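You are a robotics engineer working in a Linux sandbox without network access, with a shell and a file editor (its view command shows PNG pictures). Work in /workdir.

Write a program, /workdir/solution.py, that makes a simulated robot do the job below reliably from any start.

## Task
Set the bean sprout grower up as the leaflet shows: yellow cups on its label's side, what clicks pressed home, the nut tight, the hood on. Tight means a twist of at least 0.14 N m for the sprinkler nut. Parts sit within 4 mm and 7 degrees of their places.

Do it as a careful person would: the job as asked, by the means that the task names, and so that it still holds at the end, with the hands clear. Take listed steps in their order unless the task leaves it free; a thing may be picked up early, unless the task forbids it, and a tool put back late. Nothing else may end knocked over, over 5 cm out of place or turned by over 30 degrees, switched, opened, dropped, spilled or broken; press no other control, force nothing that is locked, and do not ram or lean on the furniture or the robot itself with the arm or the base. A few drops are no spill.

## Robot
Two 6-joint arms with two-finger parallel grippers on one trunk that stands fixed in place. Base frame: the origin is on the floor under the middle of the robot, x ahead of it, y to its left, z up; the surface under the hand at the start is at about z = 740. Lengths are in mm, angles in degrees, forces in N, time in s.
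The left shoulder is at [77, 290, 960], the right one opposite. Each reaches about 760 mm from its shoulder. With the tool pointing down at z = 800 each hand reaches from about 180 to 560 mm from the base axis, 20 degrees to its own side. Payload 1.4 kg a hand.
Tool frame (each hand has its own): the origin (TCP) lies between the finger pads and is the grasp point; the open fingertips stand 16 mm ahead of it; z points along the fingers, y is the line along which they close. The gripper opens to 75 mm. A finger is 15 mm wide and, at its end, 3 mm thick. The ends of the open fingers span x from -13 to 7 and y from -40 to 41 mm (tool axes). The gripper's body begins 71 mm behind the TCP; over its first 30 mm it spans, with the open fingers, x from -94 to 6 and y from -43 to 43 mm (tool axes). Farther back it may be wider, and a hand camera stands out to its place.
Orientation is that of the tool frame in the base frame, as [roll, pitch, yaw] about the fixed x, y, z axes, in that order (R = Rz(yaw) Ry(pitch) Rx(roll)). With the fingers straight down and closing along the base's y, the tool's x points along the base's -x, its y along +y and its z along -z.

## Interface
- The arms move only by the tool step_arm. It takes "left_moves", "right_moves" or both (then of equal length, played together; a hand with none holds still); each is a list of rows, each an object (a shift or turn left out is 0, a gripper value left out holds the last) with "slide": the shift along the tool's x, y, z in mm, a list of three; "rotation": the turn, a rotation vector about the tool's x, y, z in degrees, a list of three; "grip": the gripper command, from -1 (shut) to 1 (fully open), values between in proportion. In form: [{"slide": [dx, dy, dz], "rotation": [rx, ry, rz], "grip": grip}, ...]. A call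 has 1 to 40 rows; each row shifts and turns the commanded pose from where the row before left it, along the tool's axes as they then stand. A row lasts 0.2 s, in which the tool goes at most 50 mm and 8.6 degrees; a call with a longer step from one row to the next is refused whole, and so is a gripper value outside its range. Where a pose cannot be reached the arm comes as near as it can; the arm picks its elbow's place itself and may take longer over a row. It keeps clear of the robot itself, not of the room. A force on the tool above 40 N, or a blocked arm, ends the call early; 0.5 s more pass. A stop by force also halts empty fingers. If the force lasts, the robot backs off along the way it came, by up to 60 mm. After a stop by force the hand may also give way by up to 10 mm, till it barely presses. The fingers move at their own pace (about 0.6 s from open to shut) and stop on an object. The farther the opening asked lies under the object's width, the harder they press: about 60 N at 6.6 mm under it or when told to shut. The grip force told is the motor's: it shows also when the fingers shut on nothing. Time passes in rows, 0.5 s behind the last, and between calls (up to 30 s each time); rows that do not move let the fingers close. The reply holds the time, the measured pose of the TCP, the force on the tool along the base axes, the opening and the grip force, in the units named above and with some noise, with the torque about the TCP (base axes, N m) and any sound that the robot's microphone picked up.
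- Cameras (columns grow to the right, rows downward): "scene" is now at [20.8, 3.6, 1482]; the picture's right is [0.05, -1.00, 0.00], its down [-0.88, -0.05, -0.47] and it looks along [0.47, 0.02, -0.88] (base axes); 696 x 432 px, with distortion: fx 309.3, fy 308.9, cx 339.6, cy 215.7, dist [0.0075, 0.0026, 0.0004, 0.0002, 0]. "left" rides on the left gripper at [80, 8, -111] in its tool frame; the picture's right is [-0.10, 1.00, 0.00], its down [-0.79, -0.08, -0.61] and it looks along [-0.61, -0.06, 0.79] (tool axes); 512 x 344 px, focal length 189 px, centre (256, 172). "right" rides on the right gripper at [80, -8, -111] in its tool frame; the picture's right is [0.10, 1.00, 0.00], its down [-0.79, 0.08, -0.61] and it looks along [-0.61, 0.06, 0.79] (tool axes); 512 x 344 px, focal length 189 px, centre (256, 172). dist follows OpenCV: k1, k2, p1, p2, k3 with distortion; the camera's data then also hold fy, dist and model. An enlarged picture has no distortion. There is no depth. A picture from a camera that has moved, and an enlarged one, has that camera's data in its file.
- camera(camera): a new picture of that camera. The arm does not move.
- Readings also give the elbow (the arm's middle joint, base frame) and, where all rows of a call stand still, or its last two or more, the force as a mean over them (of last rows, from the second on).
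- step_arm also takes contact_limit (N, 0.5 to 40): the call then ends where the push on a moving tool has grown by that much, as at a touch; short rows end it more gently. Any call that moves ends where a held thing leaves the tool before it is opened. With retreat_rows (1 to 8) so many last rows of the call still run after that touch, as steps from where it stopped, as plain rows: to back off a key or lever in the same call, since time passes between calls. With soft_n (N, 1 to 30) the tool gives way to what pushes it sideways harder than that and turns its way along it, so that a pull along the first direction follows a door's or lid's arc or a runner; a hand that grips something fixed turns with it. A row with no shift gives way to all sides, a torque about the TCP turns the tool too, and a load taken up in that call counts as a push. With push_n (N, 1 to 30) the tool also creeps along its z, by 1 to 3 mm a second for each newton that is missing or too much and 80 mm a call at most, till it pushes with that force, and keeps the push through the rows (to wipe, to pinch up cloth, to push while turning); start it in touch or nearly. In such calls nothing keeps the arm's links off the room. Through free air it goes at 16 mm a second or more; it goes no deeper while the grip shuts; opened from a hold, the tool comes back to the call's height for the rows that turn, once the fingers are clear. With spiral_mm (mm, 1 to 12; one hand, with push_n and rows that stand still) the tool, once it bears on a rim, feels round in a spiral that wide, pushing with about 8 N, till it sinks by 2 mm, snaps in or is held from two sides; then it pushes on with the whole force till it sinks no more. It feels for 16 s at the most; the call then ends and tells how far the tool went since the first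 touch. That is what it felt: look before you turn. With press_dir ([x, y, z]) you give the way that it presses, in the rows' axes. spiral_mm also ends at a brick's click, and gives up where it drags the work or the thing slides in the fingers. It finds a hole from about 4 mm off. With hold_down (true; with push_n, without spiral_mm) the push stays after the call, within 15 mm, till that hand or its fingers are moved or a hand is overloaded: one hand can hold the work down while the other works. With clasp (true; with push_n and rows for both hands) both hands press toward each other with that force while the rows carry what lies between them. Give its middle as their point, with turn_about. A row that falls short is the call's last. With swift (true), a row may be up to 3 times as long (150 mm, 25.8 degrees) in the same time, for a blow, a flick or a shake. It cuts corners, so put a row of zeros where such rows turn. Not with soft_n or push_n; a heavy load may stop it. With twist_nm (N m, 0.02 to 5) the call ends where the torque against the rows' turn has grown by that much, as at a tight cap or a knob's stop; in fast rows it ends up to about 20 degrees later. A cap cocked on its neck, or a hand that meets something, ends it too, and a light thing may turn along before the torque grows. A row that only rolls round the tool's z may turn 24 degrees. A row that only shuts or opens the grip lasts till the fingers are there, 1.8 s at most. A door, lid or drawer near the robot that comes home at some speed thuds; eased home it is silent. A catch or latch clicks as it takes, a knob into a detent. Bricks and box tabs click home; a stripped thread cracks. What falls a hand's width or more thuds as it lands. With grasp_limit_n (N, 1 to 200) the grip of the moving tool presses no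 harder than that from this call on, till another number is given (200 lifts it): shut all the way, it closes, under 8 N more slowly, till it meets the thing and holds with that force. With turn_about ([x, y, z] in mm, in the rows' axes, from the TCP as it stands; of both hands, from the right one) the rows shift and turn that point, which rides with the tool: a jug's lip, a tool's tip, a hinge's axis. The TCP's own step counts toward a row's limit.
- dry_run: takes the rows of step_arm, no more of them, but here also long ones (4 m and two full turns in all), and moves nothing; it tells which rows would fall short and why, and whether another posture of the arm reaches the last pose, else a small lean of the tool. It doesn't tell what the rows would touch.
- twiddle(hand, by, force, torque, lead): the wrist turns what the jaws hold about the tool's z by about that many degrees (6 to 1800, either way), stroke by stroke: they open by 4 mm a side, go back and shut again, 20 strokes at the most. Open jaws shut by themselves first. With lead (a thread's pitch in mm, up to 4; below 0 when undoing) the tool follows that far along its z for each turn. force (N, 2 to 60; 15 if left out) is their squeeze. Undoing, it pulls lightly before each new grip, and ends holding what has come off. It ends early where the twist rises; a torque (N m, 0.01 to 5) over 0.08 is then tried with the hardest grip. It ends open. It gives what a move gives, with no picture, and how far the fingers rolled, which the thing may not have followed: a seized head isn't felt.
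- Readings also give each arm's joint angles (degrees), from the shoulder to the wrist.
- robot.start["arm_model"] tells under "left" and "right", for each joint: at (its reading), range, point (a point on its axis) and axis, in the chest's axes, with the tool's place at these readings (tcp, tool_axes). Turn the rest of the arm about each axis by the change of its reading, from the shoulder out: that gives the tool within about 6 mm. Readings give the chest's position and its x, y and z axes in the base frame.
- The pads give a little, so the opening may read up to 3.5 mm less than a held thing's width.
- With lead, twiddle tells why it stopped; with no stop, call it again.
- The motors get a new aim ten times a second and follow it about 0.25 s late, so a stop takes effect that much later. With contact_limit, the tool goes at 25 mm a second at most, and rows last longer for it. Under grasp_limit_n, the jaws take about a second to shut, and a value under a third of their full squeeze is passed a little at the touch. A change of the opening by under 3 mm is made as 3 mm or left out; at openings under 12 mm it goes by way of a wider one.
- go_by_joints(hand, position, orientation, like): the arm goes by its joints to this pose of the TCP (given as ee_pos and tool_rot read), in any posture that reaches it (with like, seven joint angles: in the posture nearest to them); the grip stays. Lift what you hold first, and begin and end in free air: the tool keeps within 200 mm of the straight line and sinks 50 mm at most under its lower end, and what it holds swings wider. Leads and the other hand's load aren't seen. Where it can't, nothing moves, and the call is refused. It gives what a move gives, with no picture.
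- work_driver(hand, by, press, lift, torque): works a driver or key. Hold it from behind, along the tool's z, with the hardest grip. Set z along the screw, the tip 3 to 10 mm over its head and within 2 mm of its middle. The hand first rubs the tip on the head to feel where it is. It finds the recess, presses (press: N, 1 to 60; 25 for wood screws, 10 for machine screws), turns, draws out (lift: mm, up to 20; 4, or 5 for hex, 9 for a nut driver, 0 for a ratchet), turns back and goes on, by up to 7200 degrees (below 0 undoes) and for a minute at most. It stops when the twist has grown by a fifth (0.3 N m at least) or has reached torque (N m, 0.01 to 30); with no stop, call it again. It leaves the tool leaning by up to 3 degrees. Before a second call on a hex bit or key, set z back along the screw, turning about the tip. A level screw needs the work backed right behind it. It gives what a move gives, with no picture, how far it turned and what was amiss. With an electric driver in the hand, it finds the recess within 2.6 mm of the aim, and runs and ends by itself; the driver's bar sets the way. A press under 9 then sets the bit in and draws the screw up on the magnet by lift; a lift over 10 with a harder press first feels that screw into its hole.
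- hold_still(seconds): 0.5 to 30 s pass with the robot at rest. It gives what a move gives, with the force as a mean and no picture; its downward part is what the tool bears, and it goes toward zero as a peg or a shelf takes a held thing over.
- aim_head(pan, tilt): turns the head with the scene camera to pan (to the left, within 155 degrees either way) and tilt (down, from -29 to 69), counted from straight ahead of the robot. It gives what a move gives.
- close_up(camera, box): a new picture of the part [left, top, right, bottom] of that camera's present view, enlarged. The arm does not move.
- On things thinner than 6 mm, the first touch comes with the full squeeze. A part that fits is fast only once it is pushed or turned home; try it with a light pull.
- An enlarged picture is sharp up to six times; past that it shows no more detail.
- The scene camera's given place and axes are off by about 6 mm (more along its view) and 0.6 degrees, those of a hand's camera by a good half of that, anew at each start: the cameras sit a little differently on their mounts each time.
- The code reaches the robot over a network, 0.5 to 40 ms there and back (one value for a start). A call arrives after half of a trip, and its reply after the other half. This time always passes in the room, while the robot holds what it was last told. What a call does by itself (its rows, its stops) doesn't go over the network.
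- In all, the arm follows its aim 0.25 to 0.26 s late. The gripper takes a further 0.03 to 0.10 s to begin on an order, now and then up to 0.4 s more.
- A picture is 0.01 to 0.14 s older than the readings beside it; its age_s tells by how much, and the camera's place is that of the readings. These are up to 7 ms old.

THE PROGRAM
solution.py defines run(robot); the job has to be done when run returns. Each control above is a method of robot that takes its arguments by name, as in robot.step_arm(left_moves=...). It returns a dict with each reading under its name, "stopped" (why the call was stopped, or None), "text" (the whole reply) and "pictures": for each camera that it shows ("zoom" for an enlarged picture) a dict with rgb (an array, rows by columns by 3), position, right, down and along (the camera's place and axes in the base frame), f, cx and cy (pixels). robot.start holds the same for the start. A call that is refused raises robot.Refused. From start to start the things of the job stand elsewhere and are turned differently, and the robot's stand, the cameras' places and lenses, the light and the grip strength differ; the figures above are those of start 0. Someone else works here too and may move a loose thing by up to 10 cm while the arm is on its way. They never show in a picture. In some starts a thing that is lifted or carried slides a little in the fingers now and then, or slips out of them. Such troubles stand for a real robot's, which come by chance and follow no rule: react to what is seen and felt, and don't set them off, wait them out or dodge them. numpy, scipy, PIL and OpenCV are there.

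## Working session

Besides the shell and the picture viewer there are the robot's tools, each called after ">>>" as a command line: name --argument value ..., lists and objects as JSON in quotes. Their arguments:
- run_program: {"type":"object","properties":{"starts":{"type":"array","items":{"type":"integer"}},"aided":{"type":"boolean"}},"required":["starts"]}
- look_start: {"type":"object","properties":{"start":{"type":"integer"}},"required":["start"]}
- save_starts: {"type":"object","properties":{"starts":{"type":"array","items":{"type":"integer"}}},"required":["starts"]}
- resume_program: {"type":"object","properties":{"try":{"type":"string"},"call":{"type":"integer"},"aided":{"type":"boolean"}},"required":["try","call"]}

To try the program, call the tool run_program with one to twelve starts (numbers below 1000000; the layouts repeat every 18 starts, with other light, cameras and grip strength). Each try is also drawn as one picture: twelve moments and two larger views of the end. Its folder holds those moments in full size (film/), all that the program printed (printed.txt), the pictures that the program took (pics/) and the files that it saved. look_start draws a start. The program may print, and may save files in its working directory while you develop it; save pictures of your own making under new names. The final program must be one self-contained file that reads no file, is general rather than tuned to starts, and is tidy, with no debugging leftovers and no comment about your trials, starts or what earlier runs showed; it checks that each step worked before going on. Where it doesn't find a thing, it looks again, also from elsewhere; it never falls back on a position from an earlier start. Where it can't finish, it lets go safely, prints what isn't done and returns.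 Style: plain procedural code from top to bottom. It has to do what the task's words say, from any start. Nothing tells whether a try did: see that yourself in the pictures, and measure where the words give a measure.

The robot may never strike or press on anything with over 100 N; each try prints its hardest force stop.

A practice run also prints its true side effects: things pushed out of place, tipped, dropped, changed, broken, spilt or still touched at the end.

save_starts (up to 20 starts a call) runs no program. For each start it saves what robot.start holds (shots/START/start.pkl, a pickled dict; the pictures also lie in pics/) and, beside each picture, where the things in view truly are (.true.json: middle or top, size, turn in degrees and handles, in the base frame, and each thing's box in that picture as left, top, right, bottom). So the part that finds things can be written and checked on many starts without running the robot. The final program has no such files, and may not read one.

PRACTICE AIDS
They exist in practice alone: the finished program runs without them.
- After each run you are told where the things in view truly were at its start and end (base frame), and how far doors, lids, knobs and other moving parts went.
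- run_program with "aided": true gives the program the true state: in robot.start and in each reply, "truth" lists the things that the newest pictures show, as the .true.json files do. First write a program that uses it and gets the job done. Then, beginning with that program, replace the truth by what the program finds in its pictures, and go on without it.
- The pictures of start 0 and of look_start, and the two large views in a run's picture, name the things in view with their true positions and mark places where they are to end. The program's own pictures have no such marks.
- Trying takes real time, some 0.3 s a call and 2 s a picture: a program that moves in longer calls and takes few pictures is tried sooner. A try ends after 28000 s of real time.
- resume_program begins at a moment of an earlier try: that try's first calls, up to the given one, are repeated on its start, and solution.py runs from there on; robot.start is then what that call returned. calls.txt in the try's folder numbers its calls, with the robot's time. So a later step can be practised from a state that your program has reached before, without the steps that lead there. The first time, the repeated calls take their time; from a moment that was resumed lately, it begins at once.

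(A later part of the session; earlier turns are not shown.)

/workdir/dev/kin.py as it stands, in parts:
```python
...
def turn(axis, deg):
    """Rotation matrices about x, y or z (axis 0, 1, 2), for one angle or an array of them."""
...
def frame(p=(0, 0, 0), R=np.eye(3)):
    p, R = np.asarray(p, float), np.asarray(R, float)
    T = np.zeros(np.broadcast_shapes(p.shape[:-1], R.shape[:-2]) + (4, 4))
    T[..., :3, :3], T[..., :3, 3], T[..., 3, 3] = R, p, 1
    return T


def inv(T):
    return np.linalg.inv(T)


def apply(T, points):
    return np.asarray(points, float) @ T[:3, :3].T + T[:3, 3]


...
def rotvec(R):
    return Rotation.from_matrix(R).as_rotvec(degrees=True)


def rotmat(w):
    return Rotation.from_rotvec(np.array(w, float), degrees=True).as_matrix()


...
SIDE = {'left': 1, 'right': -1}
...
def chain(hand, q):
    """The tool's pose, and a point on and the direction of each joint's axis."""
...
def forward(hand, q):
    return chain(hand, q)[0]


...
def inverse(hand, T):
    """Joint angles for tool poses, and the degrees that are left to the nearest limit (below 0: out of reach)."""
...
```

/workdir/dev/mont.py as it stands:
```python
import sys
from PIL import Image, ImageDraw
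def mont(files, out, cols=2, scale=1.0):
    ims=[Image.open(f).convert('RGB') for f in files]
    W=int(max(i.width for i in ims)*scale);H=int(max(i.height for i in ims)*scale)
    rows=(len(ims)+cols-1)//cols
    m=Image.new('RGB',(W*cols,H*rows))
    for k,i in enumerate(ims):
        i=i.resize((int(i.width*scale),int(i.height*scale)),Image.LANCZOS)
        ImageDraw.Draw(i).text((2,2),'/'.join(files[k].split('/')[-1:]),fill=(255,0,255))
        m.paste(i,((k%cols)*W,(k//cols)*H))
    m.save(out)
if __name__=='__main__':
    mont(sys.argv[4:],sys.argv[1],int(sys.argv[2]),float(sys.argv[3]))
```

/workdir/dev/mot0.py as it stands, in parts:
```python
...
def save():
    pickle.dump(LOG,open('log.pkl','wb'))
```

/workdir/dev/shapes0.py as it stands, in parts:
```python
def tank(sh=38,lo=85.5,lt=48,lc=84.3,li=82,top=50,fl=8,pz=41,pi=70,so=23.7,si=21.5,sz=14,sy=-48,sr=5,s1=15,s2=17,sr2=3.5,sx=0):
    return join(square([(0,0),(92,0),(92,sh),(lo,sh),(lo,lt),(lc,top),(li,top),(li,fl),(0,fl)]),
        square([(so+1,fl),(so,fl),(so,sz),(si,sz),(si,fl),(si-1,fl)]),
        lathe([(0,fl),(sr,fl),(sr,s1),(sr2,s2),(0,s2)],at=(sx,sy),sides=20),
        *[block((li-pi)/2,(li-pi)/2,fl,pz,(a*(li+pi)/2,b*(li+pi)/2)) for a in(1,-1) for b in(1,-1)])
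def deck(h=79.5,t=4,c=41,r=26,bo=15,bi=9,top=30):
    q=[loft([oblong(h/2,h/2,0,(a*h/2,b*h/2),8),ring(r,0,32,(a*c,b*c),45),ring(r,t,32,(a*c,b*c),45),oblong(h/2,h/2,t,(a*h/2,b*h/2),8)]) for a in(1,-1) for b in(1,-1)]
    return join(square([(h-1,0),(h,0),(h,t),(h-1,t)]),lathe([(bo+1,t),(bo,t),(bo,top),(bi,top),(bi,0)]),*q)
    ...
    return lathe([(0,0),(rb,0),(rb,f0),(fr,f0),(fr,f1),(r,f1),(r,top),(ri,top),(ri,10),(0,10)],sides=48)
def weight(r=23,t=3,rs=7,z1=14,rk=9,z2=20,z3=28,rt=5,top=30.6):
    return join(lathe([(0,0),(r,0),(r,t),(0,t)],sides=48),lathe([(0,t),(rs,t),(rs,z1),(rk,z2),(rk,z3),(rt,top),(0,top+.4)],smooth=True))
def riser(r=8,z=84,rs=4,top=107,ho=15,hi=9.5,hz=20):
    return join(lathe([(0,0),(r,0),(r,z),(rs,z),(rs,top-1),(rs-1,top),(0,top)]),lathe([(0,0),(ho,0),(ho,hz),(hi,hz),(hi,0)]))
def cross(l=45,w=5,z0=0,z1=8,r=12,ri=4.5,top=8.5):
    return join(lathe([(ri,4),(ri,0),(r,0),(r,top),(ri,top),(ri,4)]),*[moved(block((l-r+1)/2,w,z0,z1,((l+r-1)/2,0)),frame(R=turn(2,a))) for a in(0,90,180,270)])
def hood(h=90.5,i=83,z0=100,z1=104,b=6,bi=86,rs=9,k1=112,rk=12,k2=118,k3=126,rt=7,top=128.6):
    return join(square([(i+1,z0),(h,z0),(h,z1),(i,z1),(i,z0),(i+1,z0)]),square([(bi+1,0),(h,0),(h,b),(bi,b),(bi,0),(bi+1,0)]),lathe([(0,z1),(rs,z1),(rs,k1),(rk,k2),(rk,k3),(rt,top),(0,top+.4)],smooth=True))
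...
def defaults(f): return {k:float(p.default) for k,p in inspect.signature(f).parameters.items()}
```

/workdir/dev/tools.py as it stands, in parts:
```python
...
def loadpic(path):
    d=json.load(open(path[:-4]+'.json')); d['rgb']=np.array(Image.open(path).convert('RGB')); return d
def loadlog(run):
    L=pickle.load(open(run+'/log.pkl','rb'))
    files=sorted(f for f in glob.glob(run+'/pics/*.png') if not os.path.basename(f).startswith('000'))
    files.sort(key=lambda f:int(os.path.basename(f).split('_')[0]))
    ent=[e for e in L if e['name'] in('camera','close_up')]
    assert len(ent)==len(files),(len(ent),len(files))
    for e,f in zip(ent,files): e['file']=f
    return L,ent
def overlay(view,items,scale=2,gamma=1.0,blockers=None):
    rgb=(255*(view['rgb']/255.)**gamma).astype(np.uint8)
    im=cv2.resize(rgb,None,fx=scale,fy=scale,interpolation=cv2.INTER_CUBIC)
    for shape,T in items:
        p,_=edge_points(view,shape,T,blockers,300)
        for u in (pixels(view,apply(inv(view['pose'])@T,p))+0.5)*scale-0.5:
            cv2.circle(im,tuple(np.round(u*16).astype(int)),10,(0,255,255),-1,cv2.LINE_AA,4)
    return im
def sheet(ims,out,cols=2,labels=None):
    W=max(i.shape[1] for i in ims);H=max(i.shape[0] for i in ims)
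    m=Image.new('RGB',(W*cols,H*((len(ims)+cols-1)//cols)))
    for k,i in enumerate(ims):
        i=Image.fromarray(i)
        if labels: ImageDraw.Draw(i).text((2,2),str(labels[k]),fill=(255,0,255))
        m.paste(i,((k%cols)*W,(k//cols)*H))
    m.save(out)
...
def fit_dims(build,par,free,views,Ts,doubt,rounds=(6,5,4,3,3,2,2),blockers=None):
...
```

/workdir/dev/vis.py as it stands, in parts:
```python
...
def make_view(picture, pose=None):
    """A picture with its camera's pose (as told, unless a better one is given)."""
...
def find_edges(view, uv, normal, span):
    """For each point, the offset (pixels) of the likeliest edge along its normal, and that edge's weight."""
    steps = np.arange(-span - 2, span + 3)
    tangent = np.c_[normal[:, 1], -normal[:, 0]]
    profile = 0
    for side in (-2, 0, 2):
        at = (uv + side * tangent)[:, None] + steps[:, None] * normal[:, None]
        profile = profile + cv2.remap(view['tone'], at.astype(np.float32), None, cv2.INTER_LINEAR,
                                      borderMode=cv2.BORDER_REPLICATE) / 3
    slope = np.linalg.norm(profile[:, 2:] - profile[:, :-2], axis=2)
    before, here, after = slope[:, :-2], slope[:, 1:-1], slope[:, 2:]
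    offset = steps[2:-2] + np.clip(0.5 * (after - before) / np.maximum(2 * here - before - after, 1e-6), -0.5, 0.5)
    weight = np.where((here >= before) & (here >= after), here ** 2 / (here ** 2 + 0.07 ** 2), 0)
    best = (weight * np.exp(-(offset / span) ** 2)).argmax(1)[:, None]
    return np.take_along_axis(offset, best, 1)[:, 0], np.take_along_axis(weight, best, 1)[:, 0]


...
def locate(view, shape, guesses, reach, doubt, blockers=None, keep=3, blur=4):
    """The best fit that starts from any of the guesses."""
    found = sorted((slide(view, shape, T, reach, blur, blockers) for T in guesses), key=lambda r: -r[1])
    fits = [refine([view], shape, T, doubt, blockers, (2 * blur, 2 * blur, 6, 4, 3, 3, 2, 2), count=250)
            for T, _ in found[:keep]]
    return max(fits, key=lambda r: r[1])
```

View /workdir/pics/a.png

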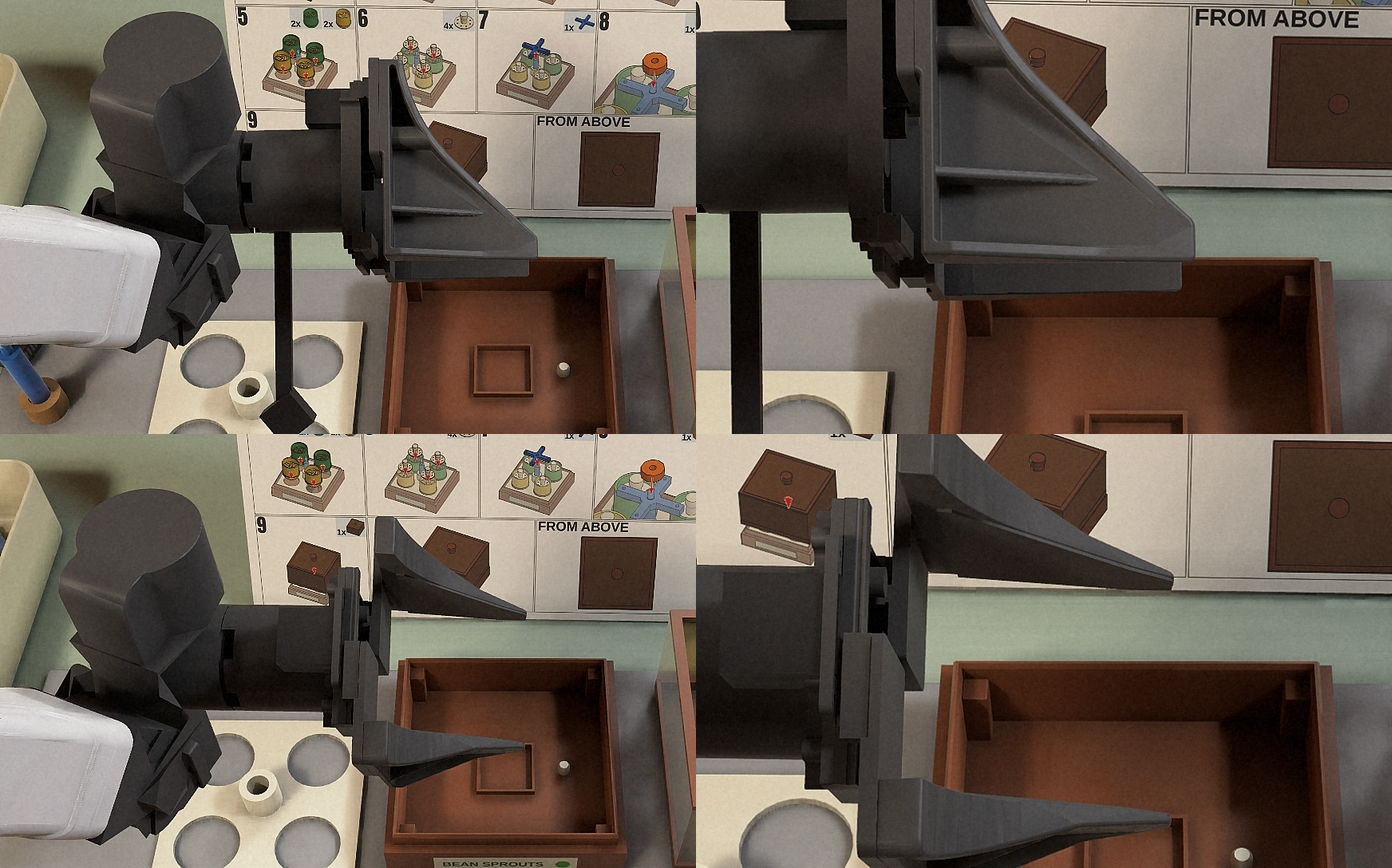

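```bash
cd /workdir; python3 - <<'EOF'
s=open('dev/vis.py').read()
s=s.replace("""    best = (weight * np.exp(-(offset / span) ** 2))""","""    if span <= 4:
        # an edge in the picture belongs to the nearest of the shape's edges that run side by side
        apart = uv - uv[:, None]
        across, lengthwise = (apart * normal[:, None]).sum(2), (apart * tangent[:, None]).sum(2)
        beside = (np.abs(normal @ normal.T) > 0.97) & (np.abs(lengthwise) < 12)
        beside &= np.abs(across) > 1.2 + 0.1 * np.abs(lengthwise)
        low = np.where(beside & (across < 0), across, -99).max(1, keepdims=True)
        high = np.where(beside & (across > 0), across, 99).min(1, keepdims=True)
        weight = weight * (offset > low / 2) * (offset < high / 2)
    best = (weight * np.exp(-(offset / span) ** 2))""")
open('dev/vis.py','w').write(s)
s=open('dev/shapes0.py').read()
s=s.replace("sh=38,lo=85.5,lt=48,lc=84.3,li=82,top=50,fl=8,pz=41,pi=70,so=23.7,si=21.5,sz=14,sy=-48,sr=5,s1=15,s2=17,sr2=3.5","sh=38,lo=85.3,lt=48,lc=84.3,li=82,top=50,fl=6,pz=40,pi=70,so=23.7,si=21.5,sz=13,sy=-48,sr=5,s1=13,s2=16,sr2=3.5")
s=s.replace("t=4,c=41,r=26,bo=15,bi=9","t=4,c=40,r=26.2,bo=15,bi=9").replace("i=83,z0=100,z1=104,b=6,bi=86,rs=9,k1=112,rk=12,k2=118,k3=126","i=82,z0=98,z1=103,b=6,bi=86,rs=12,k1=112,rk=14,k2=119,k3=125")
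s=s.replace("z=84,rs=4,top=107,ho=15,hi=9.5","z=82,rs=4,top=107,ho=16,hi=8.8").replace("w=5,z0=0,z1=8,r=12,ri=4.5,top=8.5","w=5.5,z0=0.5,z1=9.5,r=13,ri=4.6,top=10").replace("t=3,rs=7,z1=14,rk=9,z2=20,z3=28","t=2.5,rs=7,z1=13,rk=9,z2=18.5,z3=27.5")
open('dev/shapes0.py','w').write(s)
EOF
cat > dev/c3.py <<'EOF'
for f in ('kin','vis','tools','shapes0'): exec(open(f'dev/{f}.py').read())
F={'tank':(tank,-25),'cup deck':(deck,-15),'smoked hood':(hood,-64),'riser pipe':(riser,-53),'sprinkler cross':(cross,-5),'bean weight':(weight,-15)}
data={}
for run in ('006_start0','006_start3','006_start15'):
    L,ent=loadlog('runs/'+run)
    for e in ent:
        if 'P' not in e: continue
        f,dz=F[e['tag']];v=make_view(loadpic(e['file']));p=np.r_[e['P'][:2],757 if f is cross else 749]
        G=[frame(p,turn(2,a)@rotmat([b,c,0])) for a in (-6,-3,0,3,6) for b,c in [(0,0),(3,0),(-3,0),(0,3),(0,-3)]]
        T,s,_=locate(v,f(),G,40 if f is deck else 25,[8,8,8,3,3,3],keep=5)
        data.setdefault(e['tag'],[]).append(dict(e=e,v=v,T=T,s=s,p=p,run=run))
        if f is deck and run=='006_start0': print('deck',e['n'],T[:3,3]-p,rotvec(T[:3,:3]),round(s,2))
ims=[]
for tag,D in data.items():
    f=F[tag][0];par=defaults(f);print(tag,np.array([d['s'] for d in D]))
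    D=[d for d in D if d['s']>0.75*np.median([d['s'] for d in D])];data[tag]=D
    par,Ts=fit_dims(f,par,[k for k in par if k not in('top','h','l','rt') and not(k=='r' and f in(weight,riser))],[d['v'] for d in D],[d['T'] for d in D],[3,3,3,1,1,1],(4,4,3,3,2,2,2))
    for d,T in zip(D,Ts): d['T']=T
    if f in(deck,hood,tank): ims+=[overlay(D[i]['v'],[(f(**par),Ts[i])],1.5,0.7) for i in(1,-1)]
sheet(ims,'pics/a.png',2)
pickle.dump([dict(run=d['run'],tag=t,hand=d['e']['hand'],arm=d['e']['arm'][d['e']['hand']],cam=d['v']['pose'],T=d['T'],p=d['p']) for t,D in data.items() for d in D],open('dev/kindata.pkl','wb'))
EOF
python3 dev/c3.py
```

```text
deck 37 [-5.01  8.01  2.99] [ 1.84  1.15 -6.2 ] 0.72
deck 41 [-7.92  1.44  5.04] [ 0.74  2.02 -6.01] 0.75
deck 45 [-2.93  5.65  1.65] [ 2.57  0.97 -5.9 ] 0.71
deck 49 [ 3.57 -3.31  4.04] [-0.1   1.   -6.31] 0.72
deck 53 [-8.87 -0.8   5.54] [ 0.04  1.39 -6.01] 0.76
tank [0.54 0.63 0.58 0.34 0.43 0.32 0.4  0.62 0.51 0.51 0.57 0.63 0.58 0.58 0.55 0.55 0.59 0.42 0.46]
sh=35.85(0.16) lo=85.03(0.08) lt=47.00(0.32) lc=83.66(0.06) li=81.81(0.06) fl=5.61(0.13) pz=39.36(0.17) pi=69.21(0.07) so=23.68(0.05) si=21.31(0.06) sz=12.25(0.13) sy=-47.97(0.15) sr=4.88(0.17) s1=12.36(1.00) s2=15.54(0.47) sr2=3.80(0.19) sx=0.15(0.22) score 0.59
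cup deck [0.72 0.75 0.71 0.72 0.76 0.63 0.64 0.78 0.64 0.65 0.62 0.61 0.61 0.61 0.61]
t=0.10(0.07) c=39.97(0.02) r=26.09(0.02) bo=14.95(0.05) bi=8.23(0.14) score 0.88
riser pipe [0.81 0.67 0.71]
z=81.71(0.19) rs=3.90(0.05) ho=16.22(0.07) hi=8.78(0.09) hz=19.59(0.20) score 0.75
bean weight [0.7  0.65 0.68 0.63 0.21 0.27 0.16 0.37 0.69 0.67 0.65 0.31]
t=1.67(0.11) rs=7.08(0.03) z1=12.53(0.25) rk=9.09(0.02) z2=18.22(0.21) z3=26.94(0.16) score 0.72
smoked hood [0.68 0.64 0.68 0.64 0.65 0.64]
i=81.88(0.05) z0=100.37(0.34) z1=104.96(0.33) b=5.37(0.31) bi=87.35(0.13) rs=11.81(0.19) k1=113.98(1.25) rk=13.82(0.21) k2=122.03(1.24) k3=127.42(0.56) score 0.69
sprinkler cross [0.66 0.67 0.65 0.67 0.6  0.53 0.66 0.6  0.58 0.57 0.57 0.58]
w=5.63(0.01) z0=0.66(0.09) z1=9.25(0.07) r=13.18(0.03) ri=4.47(0.04) score 0.66
```

View /workdir/pics/a.png

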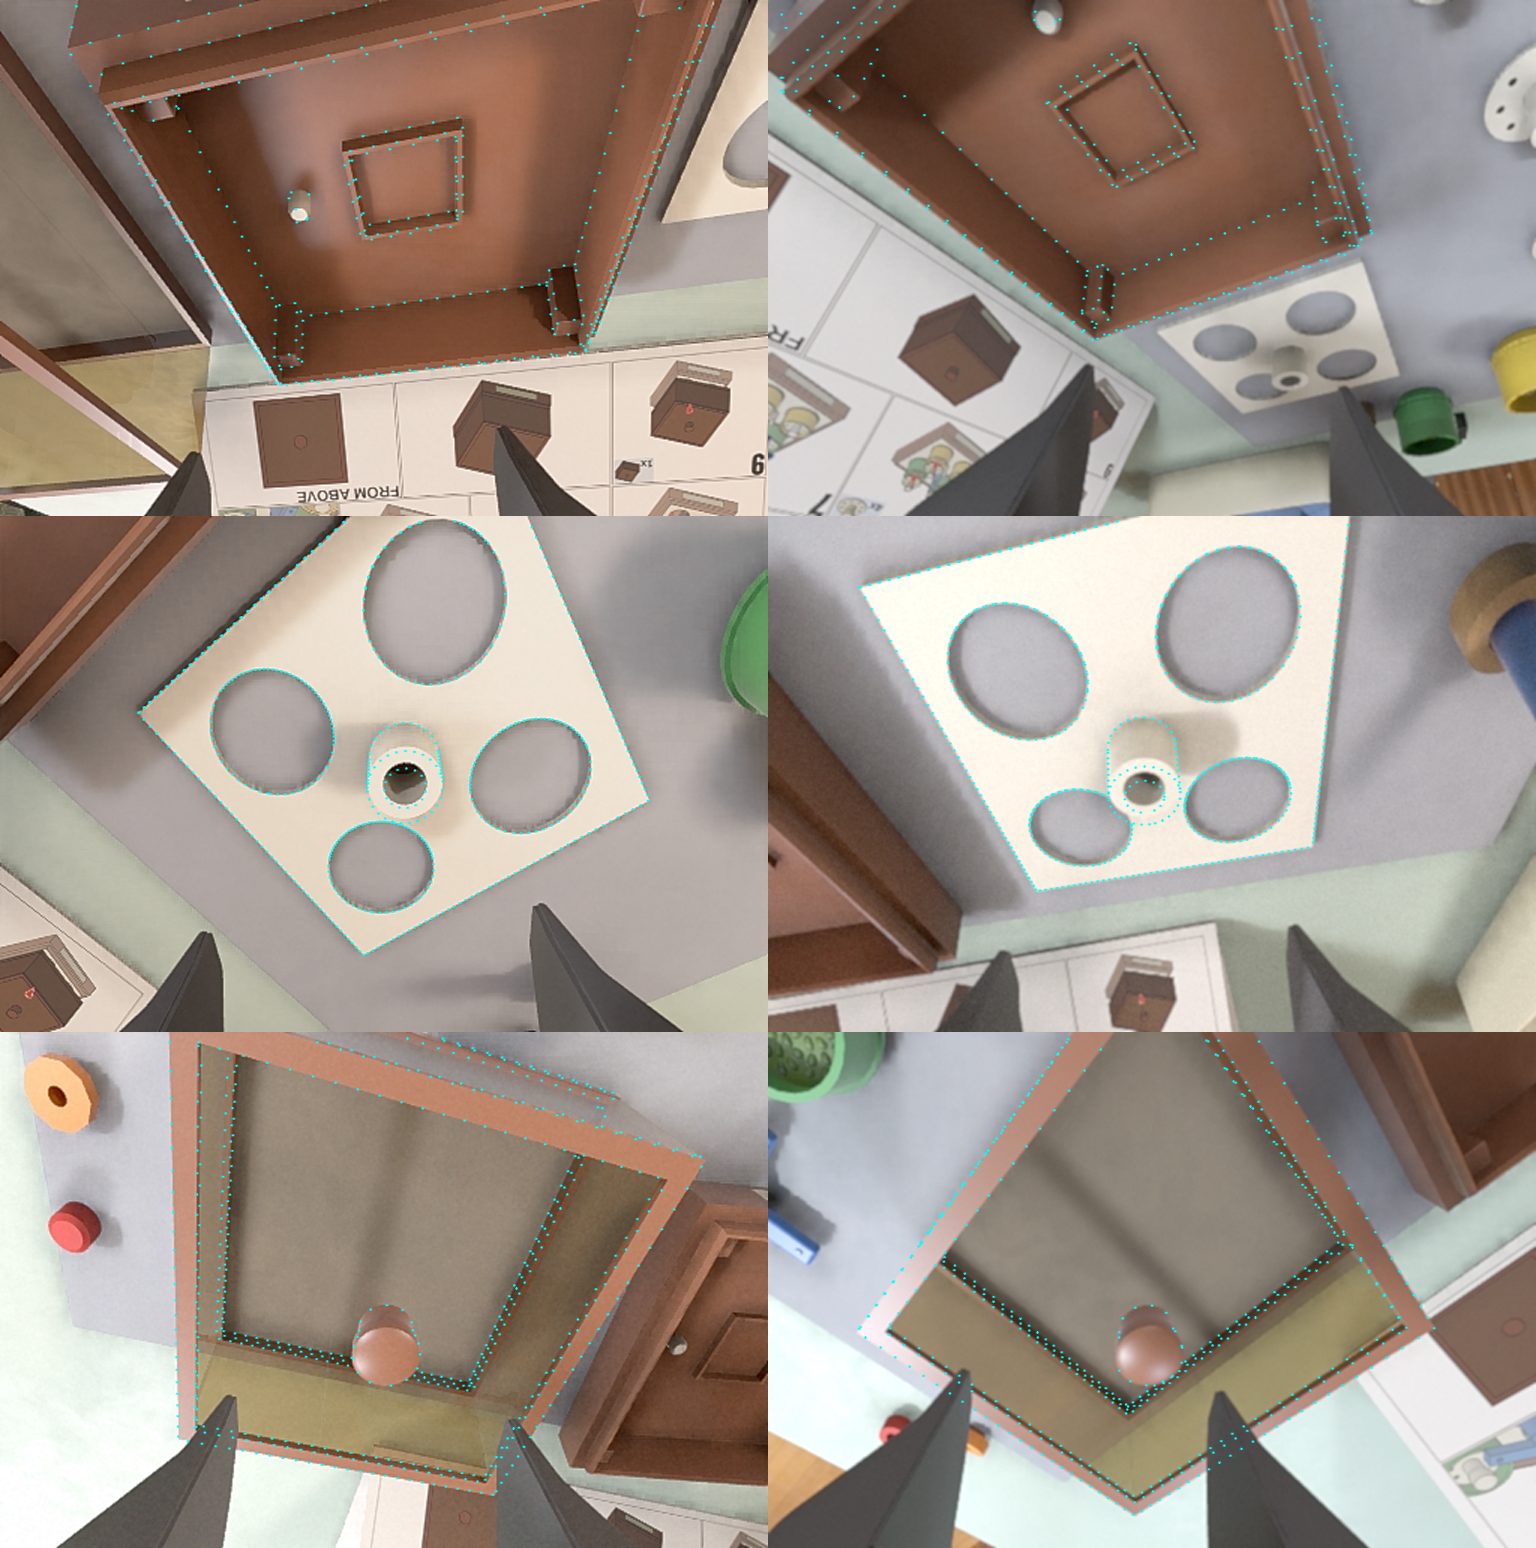

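```bash
cd /workdir; cat >> dev/c3.py <<'EOF'
D=data['cup deck'];par={**defaults(deck),'t':0.05,'top':26.}
par,Ts=fit_dims(deck,par,['c','r','bo','bi','top'],[d['v'] for d in D],[d['T'] for d in D],[3,3,3,1,1,1],(4,4,3,3,2,2,2))
for d,T in zip(D,Ts): d['T']=T@frame([0,0,par['top']-30])
pickle.dump([dict(run=d['run'],tag=t,hand=d['e']['hand'],arm=d['e']['arm'][d['e']['hand']],cam=d['v']['pose'],T=d['T'],p=d['p']) for t,D in data.items() for d in D],open('dev/kindata.pkl','wb'))
EOF
python3 dev/c3.py | tail -1
cat > dev/c4.py <<'EOF'
for f in ('kin','vis','tools'): exec(open(f'dev/{f}.py').read())
from scipy.optimize import least_squares
D=pickle.load(open('dev/kindata.pkl','rb'))
for run in ('006_start0','006_start3','006_start15'):
  for h in SIDE:
    d=[x for x in D if x['run']==run and x['hand']==h]
    C0=np.mean([inv(x['arm']['pose'])@x['cam'] for x in d],0)
    if run=='006_start0': print(C0.round(4).tolist())
    print(run,h)
    for x in d:
        if x['tag'] in('riser pipe','bean weight'): continue
        true_cam=frame(x['p'])@inv(x['T'])@x['cam']
        P=true_cam@inv(C0);q=x['arm']['q']
        print('  %-8s'%x['tag'][:8],q.round(0),inverse(h,P)[0]-q,(P[:3,3]-x['arm']['pose'][:3,3]).round(1),np.sign(inverse(h,x['arm']['cmd'])[0]-q).astype(int))
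EOF
python3 dev/c4.py | head -48
```

```text
c=39.97(0.02) r=26.09(0.02) bo=15.01(0.04) bi=8.51(0.06) top=25.43(0.11) score 0.93
[[-0.0981, -0.787, -0.6091, 79.5027], [0.9952, -0.0778, -0.0598, 7.7678], [-0.0003, -0.612, 0.7908, -110.3718], [0.0, 0.0, 0.0, 1.0]]
006_start0 left
  tank     [-44.  40.  63.  63.  31.  64.] [-0.15 -1.68  4.01 -3.8   0.39  5.71] [ 1.7 -4.  -3.7] [ 1 -1  1 -1  1 -1]
  tank     [-44.  28.  86.  38.  17.  28.] [-0.53 -0.47  1.9  -2.49  1.02  5.79] [-0.9 -6.2 -3.1] [ 1  1  1 -1 -1  1]
  tank     [-42.  40.  69.  54.  29.  59.] [ 0.05 -1.66  3.83 -3.92  0.19  5.46] [ 2.3 -3.1 -2.7] [ 1  1  1 -1  1  1]
  cup deck [-14.  24.  88.  52.   3.   9.] [ 0.29 -0.96  2.13 -2.55  0.29  6.09] [ 1.5 -2.1 -2.6] [-1  1  1 -1  1 -1]
  cup deck [-14.  33.  76.  69.   4.  67.] [ 0.43 -1.65  3.49 -3.71  0.04  5.59] [ 5.1  0.6 -4.1] [ 1  1  1 -1 -1  1]
  cup deck [-19.   7. 111.  37.   4.   8.] [ 0.17 -0.7   1.55 -2.18  0.58  6.04] [ 1.6 -2.4 -1.6] [-1  1  1 -1 -1 -1]
  cup deck [-20.  25.  88.  64.  -7. -64.] [-0.32 -1.63  3.34 -3.43  0.98  6.65] [-5.4  0.2 -4.2] [-1  1  1 -1  1  1]
  cup deck [-5. 35. 78. 70. -4. 57.] [ 0.47 -1.44  3.19 -3.49 -0.15  5.57] [ 4.5  0.2 -4.6] [ 1  1  1 -1  1  1]
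[[0.097, -0.7869, -0.6094, 80.7501], [0.9953, 0.0764, 0.0597, -7.5609], [-0.0004, -0.6123, 0.7906, -111.1361], [0.0, 0.0, 0.0, 1.0]]
006_start0 right
  tank     [35. 39. 71. 51. 21. 45.] [ 2.23 -3.4   5.3  -5.2  -4.11 -6.67] [-9.3  6.3  2.6] [-1  1  1 -1  1  1]
  smoked h [ 10.  16.  92.  53.  -3. -10.] [-0.17 -0.95  0.82 -0.84  0.6   4.21] [-0.1 -2.7  2.4] [-1  1  1 -1  1 -1]
  smoked h [ 9. 32. 67. 73. -1. -5.] [-0.15 -0.86  0.98 -1.08  0.69  4.19] [ 0.9 -2.1  1.4] [-1  1 -1  1 -1 -1]
  sprinkle [-17. -21. 136.  39.  12.  21.] [-0.92 -0.92 -0.96  1.55  0.61  4.5 ] [-1.  -5.2  7.2] [ 1  1  1 -1  1 -1]
  sprinkle [ -9.   2. 119.  62.  -1.  26.] [-0.17 -0.3  -0.79  0.56  0.2   3.95] [ 3.1 -3.2  4.1] [-1  1  1 -1  1  1]
  sprinkle [ -6.  12. 112.  65.  -6.  33.] [-0.73 -1.18  0.6  -1.08  0.89  4.37] [ 3.2 -3.6  0.9] [ 1  1  1 -1 -1 -1]
  sprinkle [-19. -19. 137.  40.  10.  21.] [-0.62  2.01 -3.48  3.04  0.51  4.72] [ 3.7 -5.8  7.9] [-1  1  1 -1  1  1]
006_start3 left
  tank     [-43.  33.  75.  54.  21.  47.] [ 1.67  2.74 -3.76  5.28 -0.61 -1.81] [ 1.9 15.2 -5.6] [-1  1 -1 -1  1 -1]
  tank     [-38.  32.  75.  61. -24. -63.] [ 1.68  4.91 -6.92  7.67 -0.31 -2.01] [ 5.7 11.5 -5.7] [-1  1 -1 -1 -1 -1]
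  tank     [-41.  48.  53.  70.   9.  46.] [ 1.76  3.45 -5.3   6.16 -0.46 -1.85] [ 1.7 16.9 -3.7] [-1 -1  1 -1 -1  1]
  cup deck [-11.  13. 103.  59.   6.  48.] [ 1.39  3.05 -3.8   4.78 -1.28 -1.3 ] [-2.4  5.2  1.1] [-1  1  1 -1  1  1]
  cup deck [ -8.   3. 122.  23. -10. -15.] [ 1.06  3.06 -3.25  4.69 -1.2  -1.39] [-2.5  4.6 -6.7] [-1  1  1 -1  1  1]
  cup deck [-17.  31.  78.  73.   2. -48.] [ 1.46  3.74 -5.81  5.94 -0.66 -1.34] [1.2 8.2 2.3] [-1  1  1 -1 -1  1]
  cup deck [-14.  23.  94.  63.   0.  10.] [ 1.19  3.22 -4.67  5.46 -0.84 -1.5 ] [-0.6  5.8  3.6] [ 1  1  1 -1 -1  1]
  cup deck [-14.  19.  98.  60.  -0.  -5.] [ 1.2   3.24 -4.4   5.33 -0.83 -1.42] [-1.2  5.8  2.4] [ 1  1  1 -1 -1 -1]
006_start3 right
  tank     [43. 45. 58. 73. -0. -1.] [ 0.72 -0.37  1.46 -1.88 -0.81 -1.89] [-1.5  4.8 -4. ] [-1 -1 -1 -1  1 -1]
  tank     [39. 36. 75. 58. 14. 47.] [ 0.43 -0.76  1.67 -2.19 -0.21 -1.51] [-1.3  3.5 -1.5] [-1  1  1 -1  1 -1]
  tank     [39. 25. 87. 42. 12. 23.] [ 0.15 -0.66  1.17 -1.62 -0.26 -1.37] [-0.1  1.7  0.4] [ 1  1  1 -1 -1  1]
  tank     [42. 42. 65. 65. 10. 49.] [ 0.09 -1.5   3.35 -3.56 -0.1  -1.78] [-0.5  1.3 -3.3] [ 1  1  1 -1  1  1]
  smoked h [14. 24. 81. 74.  1. 32.] [-0.19 -1.61  2.61 -2.79  0.36 -1.36] [-0.1  0.7 -2.4] [ 1  1 -1 -1 -1 -1]
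  smoked h [ 11.   6. 103.  48.   6.  15.] [-0.   -1.25  1.64 -2.03  0.24 -1.19] [0.3 1.6 0.4] [-1  1  1 -1  1  1]
  sprinkle [-33. -40. 144.  51.  14.  27.] [-0.25  5.32 -3.71  0.33 -0.02 -0.48] [ 9.2 -6.5  5.7] [ 1  1  1 -1 -1 -1]
  sprinkle [-26. -47. 152.  49.  20.  36.] [ 0.    4.8  -3.53  0.35 -0.35 -0.86] [ 7.6 -4.3  7.7] [ 1  1  1 -1  1 -1]
  sprinkle [ -5. -14. 135.  63.  -5.  47.] [-2.23 -1.11  0.67 -1.27  1.4   1.02] [ 1.2 -2.6 -1.8] [ 1  1  1 -1 -1  1]
  sprinkle [-20. -19. 134.  63.   1.  22.] [-1.73  1.8  -1.82  0.42  0.88  0.88] [ 4.8 -4.6  2.7] [-1  1  1 -1  1  1]
006_start15 left
  tank     [-41.  53.  46.  53.  -4.  -8.] [-0.09  3.12 -5.22  3.92  1.02  0.89] [ 0.8  1.2 -4.9] [ 1 -1  1 -1  1  1]
  tank     [-37.  49.  56.  45.   1.   1.] [ 0.2   2.12 -3.41  3.    0.79  0.88] [ 1.8  3.2 -4.2] [ 1 -1  1 -1  1  1]
  tank     [-35.  48.  56.  45. -16. -25.] [ 0.1   2.16 -3.56  3.21  0.68  0.79] [ 0.7  2.4 -4.2] [ 1 -1  1 -1 -1 -1]
  cup deck [-13.  30.  86.  38. -15. -29.] [ 0.03  1.04 -1.57  1.51  0.73  1.25] [ 0.6  1.4 -1.6] [-1  1  1 -1  1 -1]
  cup deck [-19.  28.  88.  41.   4.   9.] [ 0.46  1.15 -1.57  1.52  0.35  0.84] [ 1.8  3.6 -1.8] [-1  1  1 -1  1  1]
  cup deck [-13.  41.  62.  63.   4.  16.] [ 0.04  1.69 -2.44  1.94  0.45  1.08] [ 1.1  0.6 -2.2] [ 1 -1  1 -1 -1 -1]
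  cup deck [-19.  24.  91.  35.   3.   5.] [ 0.42  1.27 -1.57  1.57  0.37  0.84] [ 1.7  3.4 -2.9] [-1 -1  1 -1  1  1]
  cup deck [-17.  27.  91.  36.   5.   9.] [ 0.44  1.1  -1.52  1.5   0.31  0.98] [ 1.6  3.3 -1.6] [ 1  1  1 -1  1 -1]
```

```bash
cd /workdir; cat > dev/c4.py <<'EOF'
for f in ('kin','vis','tools'): exec(open(f'dev/{f}.py').read())
from scipy.optimize import least_squares
D=pickle.load(open('dev/kindata.pkl','rb'))
def grav(h,q):
    T,P,A=chain(h,q)
    coms=[(1.5,(P[1]+P[2])/2,1),(1.0,(P[2]+P[3])/2,2),(0.5,P[3]*.5+P[4]*.5,3),(0.4,P[4],4),(0.8,apply(T,[-40,0,-110]),5)]
    return np.array([sum(m*np.cross(c-P[j],[0,0,-9.81e-3])@A[j] for m,c,k in coms if k>=j) for j in range(6)])
for run in ('006_start0','006_start3','006_start15'):
  for h in SIDE:
    d=[x for x in D if x['run']==run and x['hand']==h]
    C0=inv(d[0]['arm']['pose'])@d[0]['cam']
    def res(p,mode):
        out=[]
        for x in d:
            q=x['arm']['q'];dq=p[:6].copy()
            if 'g' in mode: dq+=p[12:18]*grav(h,q)
            if 's' in mode: dq+=p[18:24]*np.sign(inverse(h,x['arm']['cmd'])[0]-q)
            if 'k' in mode: dq+=p[24:30]*(q-[0,20,90,50,0,0])/50
            cam=forward(h,q+dq)@frame(p[6:9],rotmat(p[9:12]))@C0
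            O=cam@inv(x['cam'])@x['T'];w=rotvec(O[:3,:3])
            if x['tag'] in('riser pipe','bean weight'): w=w*[.3,.3,0]
            if x['tag']=='sprinkler cross': w=w*.5
            out.append(np.r_[O[:3,3]-x['p'],w*2])
        return np.array(out)
    for mode in ('o','og','ogs','ogk'):
        f=lambda p:np.r_[res(p,mode).ravel(),p/np.r_[[3]*6,[3]*3,[.5]*3,[.3,.3,.3,1,1,1],[.5]*6,[1]*6]*.5]
        p=least_squares(f,np.zeros(30),loss='cauchy').x;r=res(p,mode)
        print(run,h,mode,len(d),'med mm %.2f deg %.2f'%(np.median(np.linalg.norm(r[:,:3],axis=1)),np.median(np.linalg.norm(r[:,3:],axis=1))/2),p[:6],p[6:9],{'o':'','og':p[12:18],'ogs':p[18:24],'ogk':p[24:]}[mode])
        if mode=='og': print('    ',np.linalg.norm(r[:,:3],axis=1).round(1))
EOF
python3 dev/c4.py; python3 dev/mont.py pics/a.png 4 0.5 runs/006_start0/film/*.png
```

```text
006_start0 left o 11 med mm 1.39 deg 0.45 [ 0.27 -0.64  2.45 -3.07  0.25  5.55] [ 0.67  0.15 -2.89] 
006_start0 left og 11 med mm 1.46 deg 0.44 [ 0.28 -2.39  3.04 -3.54  0.28  5.52] [ 0.14 -0.76 -1.58] [-0.    0.1   0.05 -0.06  0.51  0.  ]
     [2.2 1.9 0.7 1.5 0.5 2.7 0.1 0.6 3.  0.7 1.7]
006_start0 left ogs 11 med mm 1.07 deg 0.35 [ 0.3  -2.45  3.07 -3.39  0.27  5.64] [-0.69 -0.76 -1.1 ] [-0.16 -0.04  0.07  0.07 -0.05  0.  ]
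006_start0 left ogk 11 med mm 1.03 deg 0.32 [ 0.58 -2.21  3.05 -3.22  0.17  5.65] [ 1.05 -0.48  0.57] [ 0.56  0.36  0.04  0.1   0.2  -0.24]
006_start0 right o 9 med mm 2.44 deg 0.37 [ 0.15  0.09  1.47 -2.39  0.15  3.72] [ 0.49 -2.27 -9.52] 
006_start0 right og 9 med mm 1.57 deg 0.45 [ 0.29  0.47  5.05 -1.84  0.    3.59] [  1.43  -2.08 -10.43] [-0.    0.04 -0.82  0.96  0.88 -0.  ]
     [16.   3.   3.6  1.6  1.4  0.3  1.   2.1  1. ]
006_start0 right ogs 9 med mm 1.91 deg 0.41 [ 0.07  0.48  5.   -1.87  0.2   3.6 ] [ 1.37 -1.57 -9.83] [-0.11  0.01 -0.14 -0.06 -0.12 -0.07]
006_start0 right ogk 9 med mm 2.16 deg 0.31 [ 0.56  1.21  1.11 -0.35 -0.01  3.47] [ 2.42 -3.23 -2.9 ] [-0.29  0.31  0.04 -0.22 -1.83 -0.55]
006_start3 left o 9 med mm 5.47 deg 0.39 [ 1.47  3.01 -3.53  4.33 -0.78 -1.52] [-0.02 -1.35 -2.76] 
006_start3 left og 9 med mm 4.30 deg 0.28 [ 1.66  4.65 -4.68  4.29 -1.19 -1.75] [ 0.99 -0.83 -4.71] [ 0.   -0.12  0.14  0.42 -4.25 -0.  ]
     [4.3 8.3 6.8 1.1 4.3 2.8 1.  0.5 7.4]
006_start3 left ogs 9 med mm 0.70 deg 0.24 [ 1.36  4.12 -9.16  5.68 -0.91 -1.46] [-2.41 -0.5   2.68] [-0.19 -0.21 -0.13 -0.08 -0.3  -0.11]
006_start3 left ogk 9 med mm 1.49 deg 0.43 [ 0.34  2.93 -5.75  4.81 -0.42 -1.12] [ 0.69  1.17 -1.3 ] [-1.75 -0.74  0.14  0.8   0.25 -0.53]
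006_start3 right o 10 med mm 1.77 deg 0.80 [ 0.17  1.   -0.8  -0.5   0.16 -1.22] [ 1.86  0.64 -2.02] 
006_start3 right og 10 med mm 0.86 deg 0.73 [ 0.39  0.73  4.16 -1.18  0.11 -1.42] [ 2.09 -0.87 -4.06] [-0.    0.02 -0.77  0.57  1.38  0.  ]
     [0.7 2.4 1.3 0.6 0.8 1.3 0.6 0.9 2.  0.7]
006_start3 right ogs 10 med mm 0.74 deg 0.67 [ 0.45  0.66  4.2  -1.16 -0.13 -1.5 ] [ 0.67 -1.14 -4.41] [-0.15 -0.04 -0.07  0.03 -0.04 -0.01]
006_start3 right ogk 10 med mm 0.78 deg 0.73 [ 0.42  3.09  4.13 -0.88  0.06 -1.37] [ 2.3  -0.89 -2.88] [-0.03  1.34 -0.32 -0.24 -0.71 -0.13]
006_start15 left o 11 med mm 1.26 deg 0.19 [-0.2   0.74 -0.83  1.07  1.35  1.29] [-1.23  2.06  0.93] 
006_start15 left og 11 med mm 1.21 deg 0.20 [-0.14  0.27 -0.57  1.1   1.26  1.24] [-1.66  1.72  2.15] [ 0.    0.02 -0.02  0.14  1.2   0.  ]
     [0.8 1.7 1.  2.6 1.  3.6 0.6 1.2 7.7 1.2 2.2]
006_start15 left ogs 11 med mm 1.12 deg 0.23 [-0.11  0.33  0.61  1.07  1.22  1.22] [-1.56  1.74  3.47] [-0.02 -0.13  0.02 -0.03 -0.07 -0.1 ]
006_start15 left ogk 11 med mm 1.31 deg 0.18 [-0.28  1.93 -0.64 -0.14  1.18  1.26] [-2.71  2.36  0.95] [-0.15  2.07  0.7   1.67 -0.39  0.02]
006_start15 right o 9 med mm 2.27 deg 1.11 [-1.13  2.06 -1.27  0.83  1.8  -3.62] [  0.43   7.44 -13.25] 
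006_start15 right og 9 med mm 2.03 deg 1.11 [-1.34  2.98 -3.58  1.74  1.99 -3.39] [ 1.57  7.88 -8.09] [-0.   -0.09  0.24  0.52  0.14  0.  ]
     [ 9.6  0.7 14.3  1.9  0.6  0.4  3.4  2.5  2. ]
006_start15 right ogs 9 med mm 2.32 deg 1.04 [-1.14  3.45 -1.68  1.72  1.58 -3.59] [ 1.57  6.98 -8.97] [-0.34 -0.05 -0.21 -0.04  0.15 -0.02]
006_start15 right ogk 9 med mm 2.18 deg 1.01 [-0.8   2.25 -5.46  4.1   1.3  -3.64] [ 1.01  5.74 -1.07] [-0.86 -0.73  0.17 -0.64 -0.02  0.94]
```

View /workdir/pics/a.png

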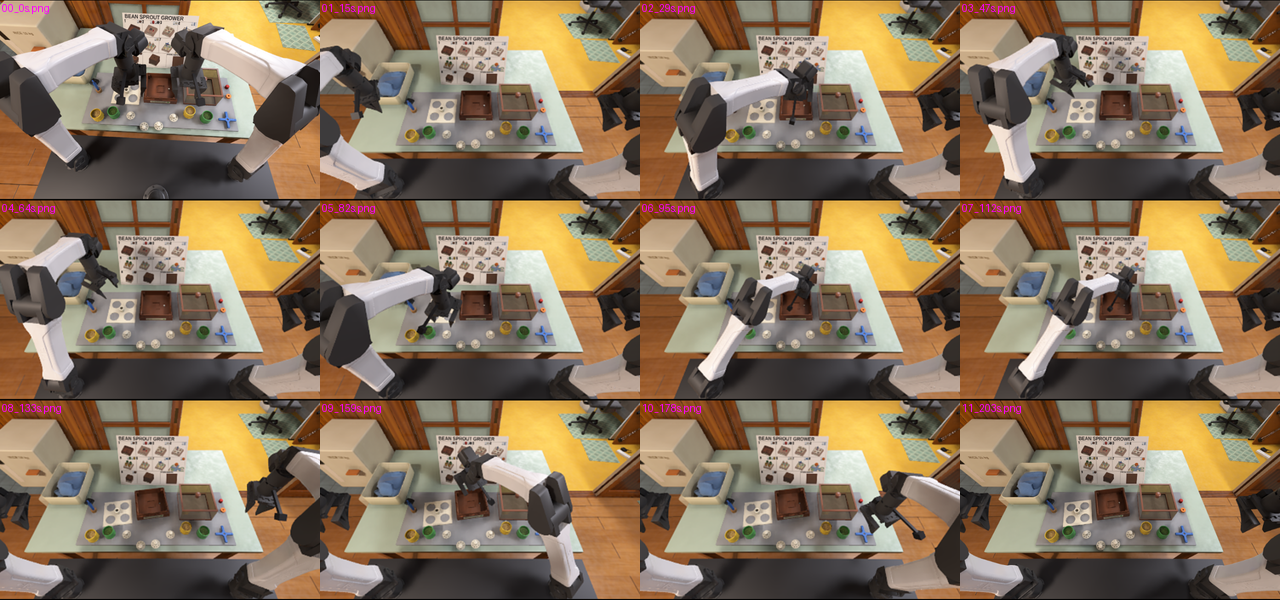

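```bash
cd /workdir; python3 -c "
from PIL import Image
import glob
F=sorted(glob.glob('runs/006_start0/film/*.png'))
m=Image.new('RGB',(1440,960))
for k,i in enumerate((1,4,5,6,7,11)):
    im=Image.open(F[i]);w,h=im.size
    m.paste(im.crop((int(w*.28),int(h*.28),int(w*.7),int(h*.73))).resize((480,320),Image.LANCZOS),((k%3)*480,(k//3)*320))
m.crop((0,0,1440,640)).save('pics/a.png')
"; cat > dev/t.py <<'EOF'
for f in ('kin','vis','tools'): exec(open(f'dev/{f}.py').read())
L,ent=loadlog('runs/006_start0')
for e in L:
    if 't' in e['r'] and 76<e['r']['t']<135 and e['tag']!='press': print(e['n'],e['r']['t'],e['name'],e['tag'],e['arm']['left']['pose'][:3,3],e['arm']['left']['q'].round(0),e['r']['left_wrist_force'])
EOF
python3 dev/t.py
```

```text
59 76.4 step_arm over [303.  141.5 951.1] [-33.  -2. 113.  52.  -1.  -0.] [1.3, -0.8, 1.3]
60 77.7 step_arm fine [302.5 143.8 904. ] [-33.   1. 121.  42.   0.  -0.] [-0.8, 0.6, 1.5]
62 79.1 step_arm up [303.3 144.  952. ] [-33.  -2. 112.  53.  -0.  -0.] [-0.6, -0.4, -1.4]
63 80.8 step_arm over [298.6 149.6 949.5] [-31.  13.  97.  71.  -0.   7.] [-3.6, 1.1, -1.6]
64 82.2 step_arm fine [302.  149.2 913.4] [-31.  15. 103.  63.  -0.   8.] [0.4, -0.9, 2.2]
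66 83.6 step_arm up [302.4 149.3 951.9] [-31.  14.  96.  72.  -0.   8.] [-0.6, -0.1, -0.8]
67 85.5 step_arm grip [302.4 149.9 952.6] [-31.  14.  96.  72.   0.   8.] [0.9, -0.4, -1.9]
68 89.3 step_arm down [519.4 -44.4 788.9] [-37.  64.  53.  36.  -0.  -0.] [-5.3, 4.5, 0.0]
101 127.6 step_arm grip [523.6 -36.2 775.4] [-36.  66.  51.  37.   1.  -0.] [-0.1, 2.6, -0.5]
102 129.2 go_by_joints park [ 234.7  485.2 1020. ] [ 40.   3.  93.  83.   1. -39.] [1.6, 0.1, 1.2]
103 130.2 go_by_joints  [ 232.3  484.  1020.3] [ 40.   3.  93.  84.   1. -39.] [1.4, 1.5, 0.0]
104 131.7 step_arm grip [ 232.2  483.9 1020.3] [ 40.   3.  93.  84.   1. -39.] [0.4, 0.4, 2.2]
106 133.5 step_arm grip [ 232.2  483.8 1020.2] [ 40.   3.  93.  84.   1. -40.] [1.2, 0.3, 0.5]
```

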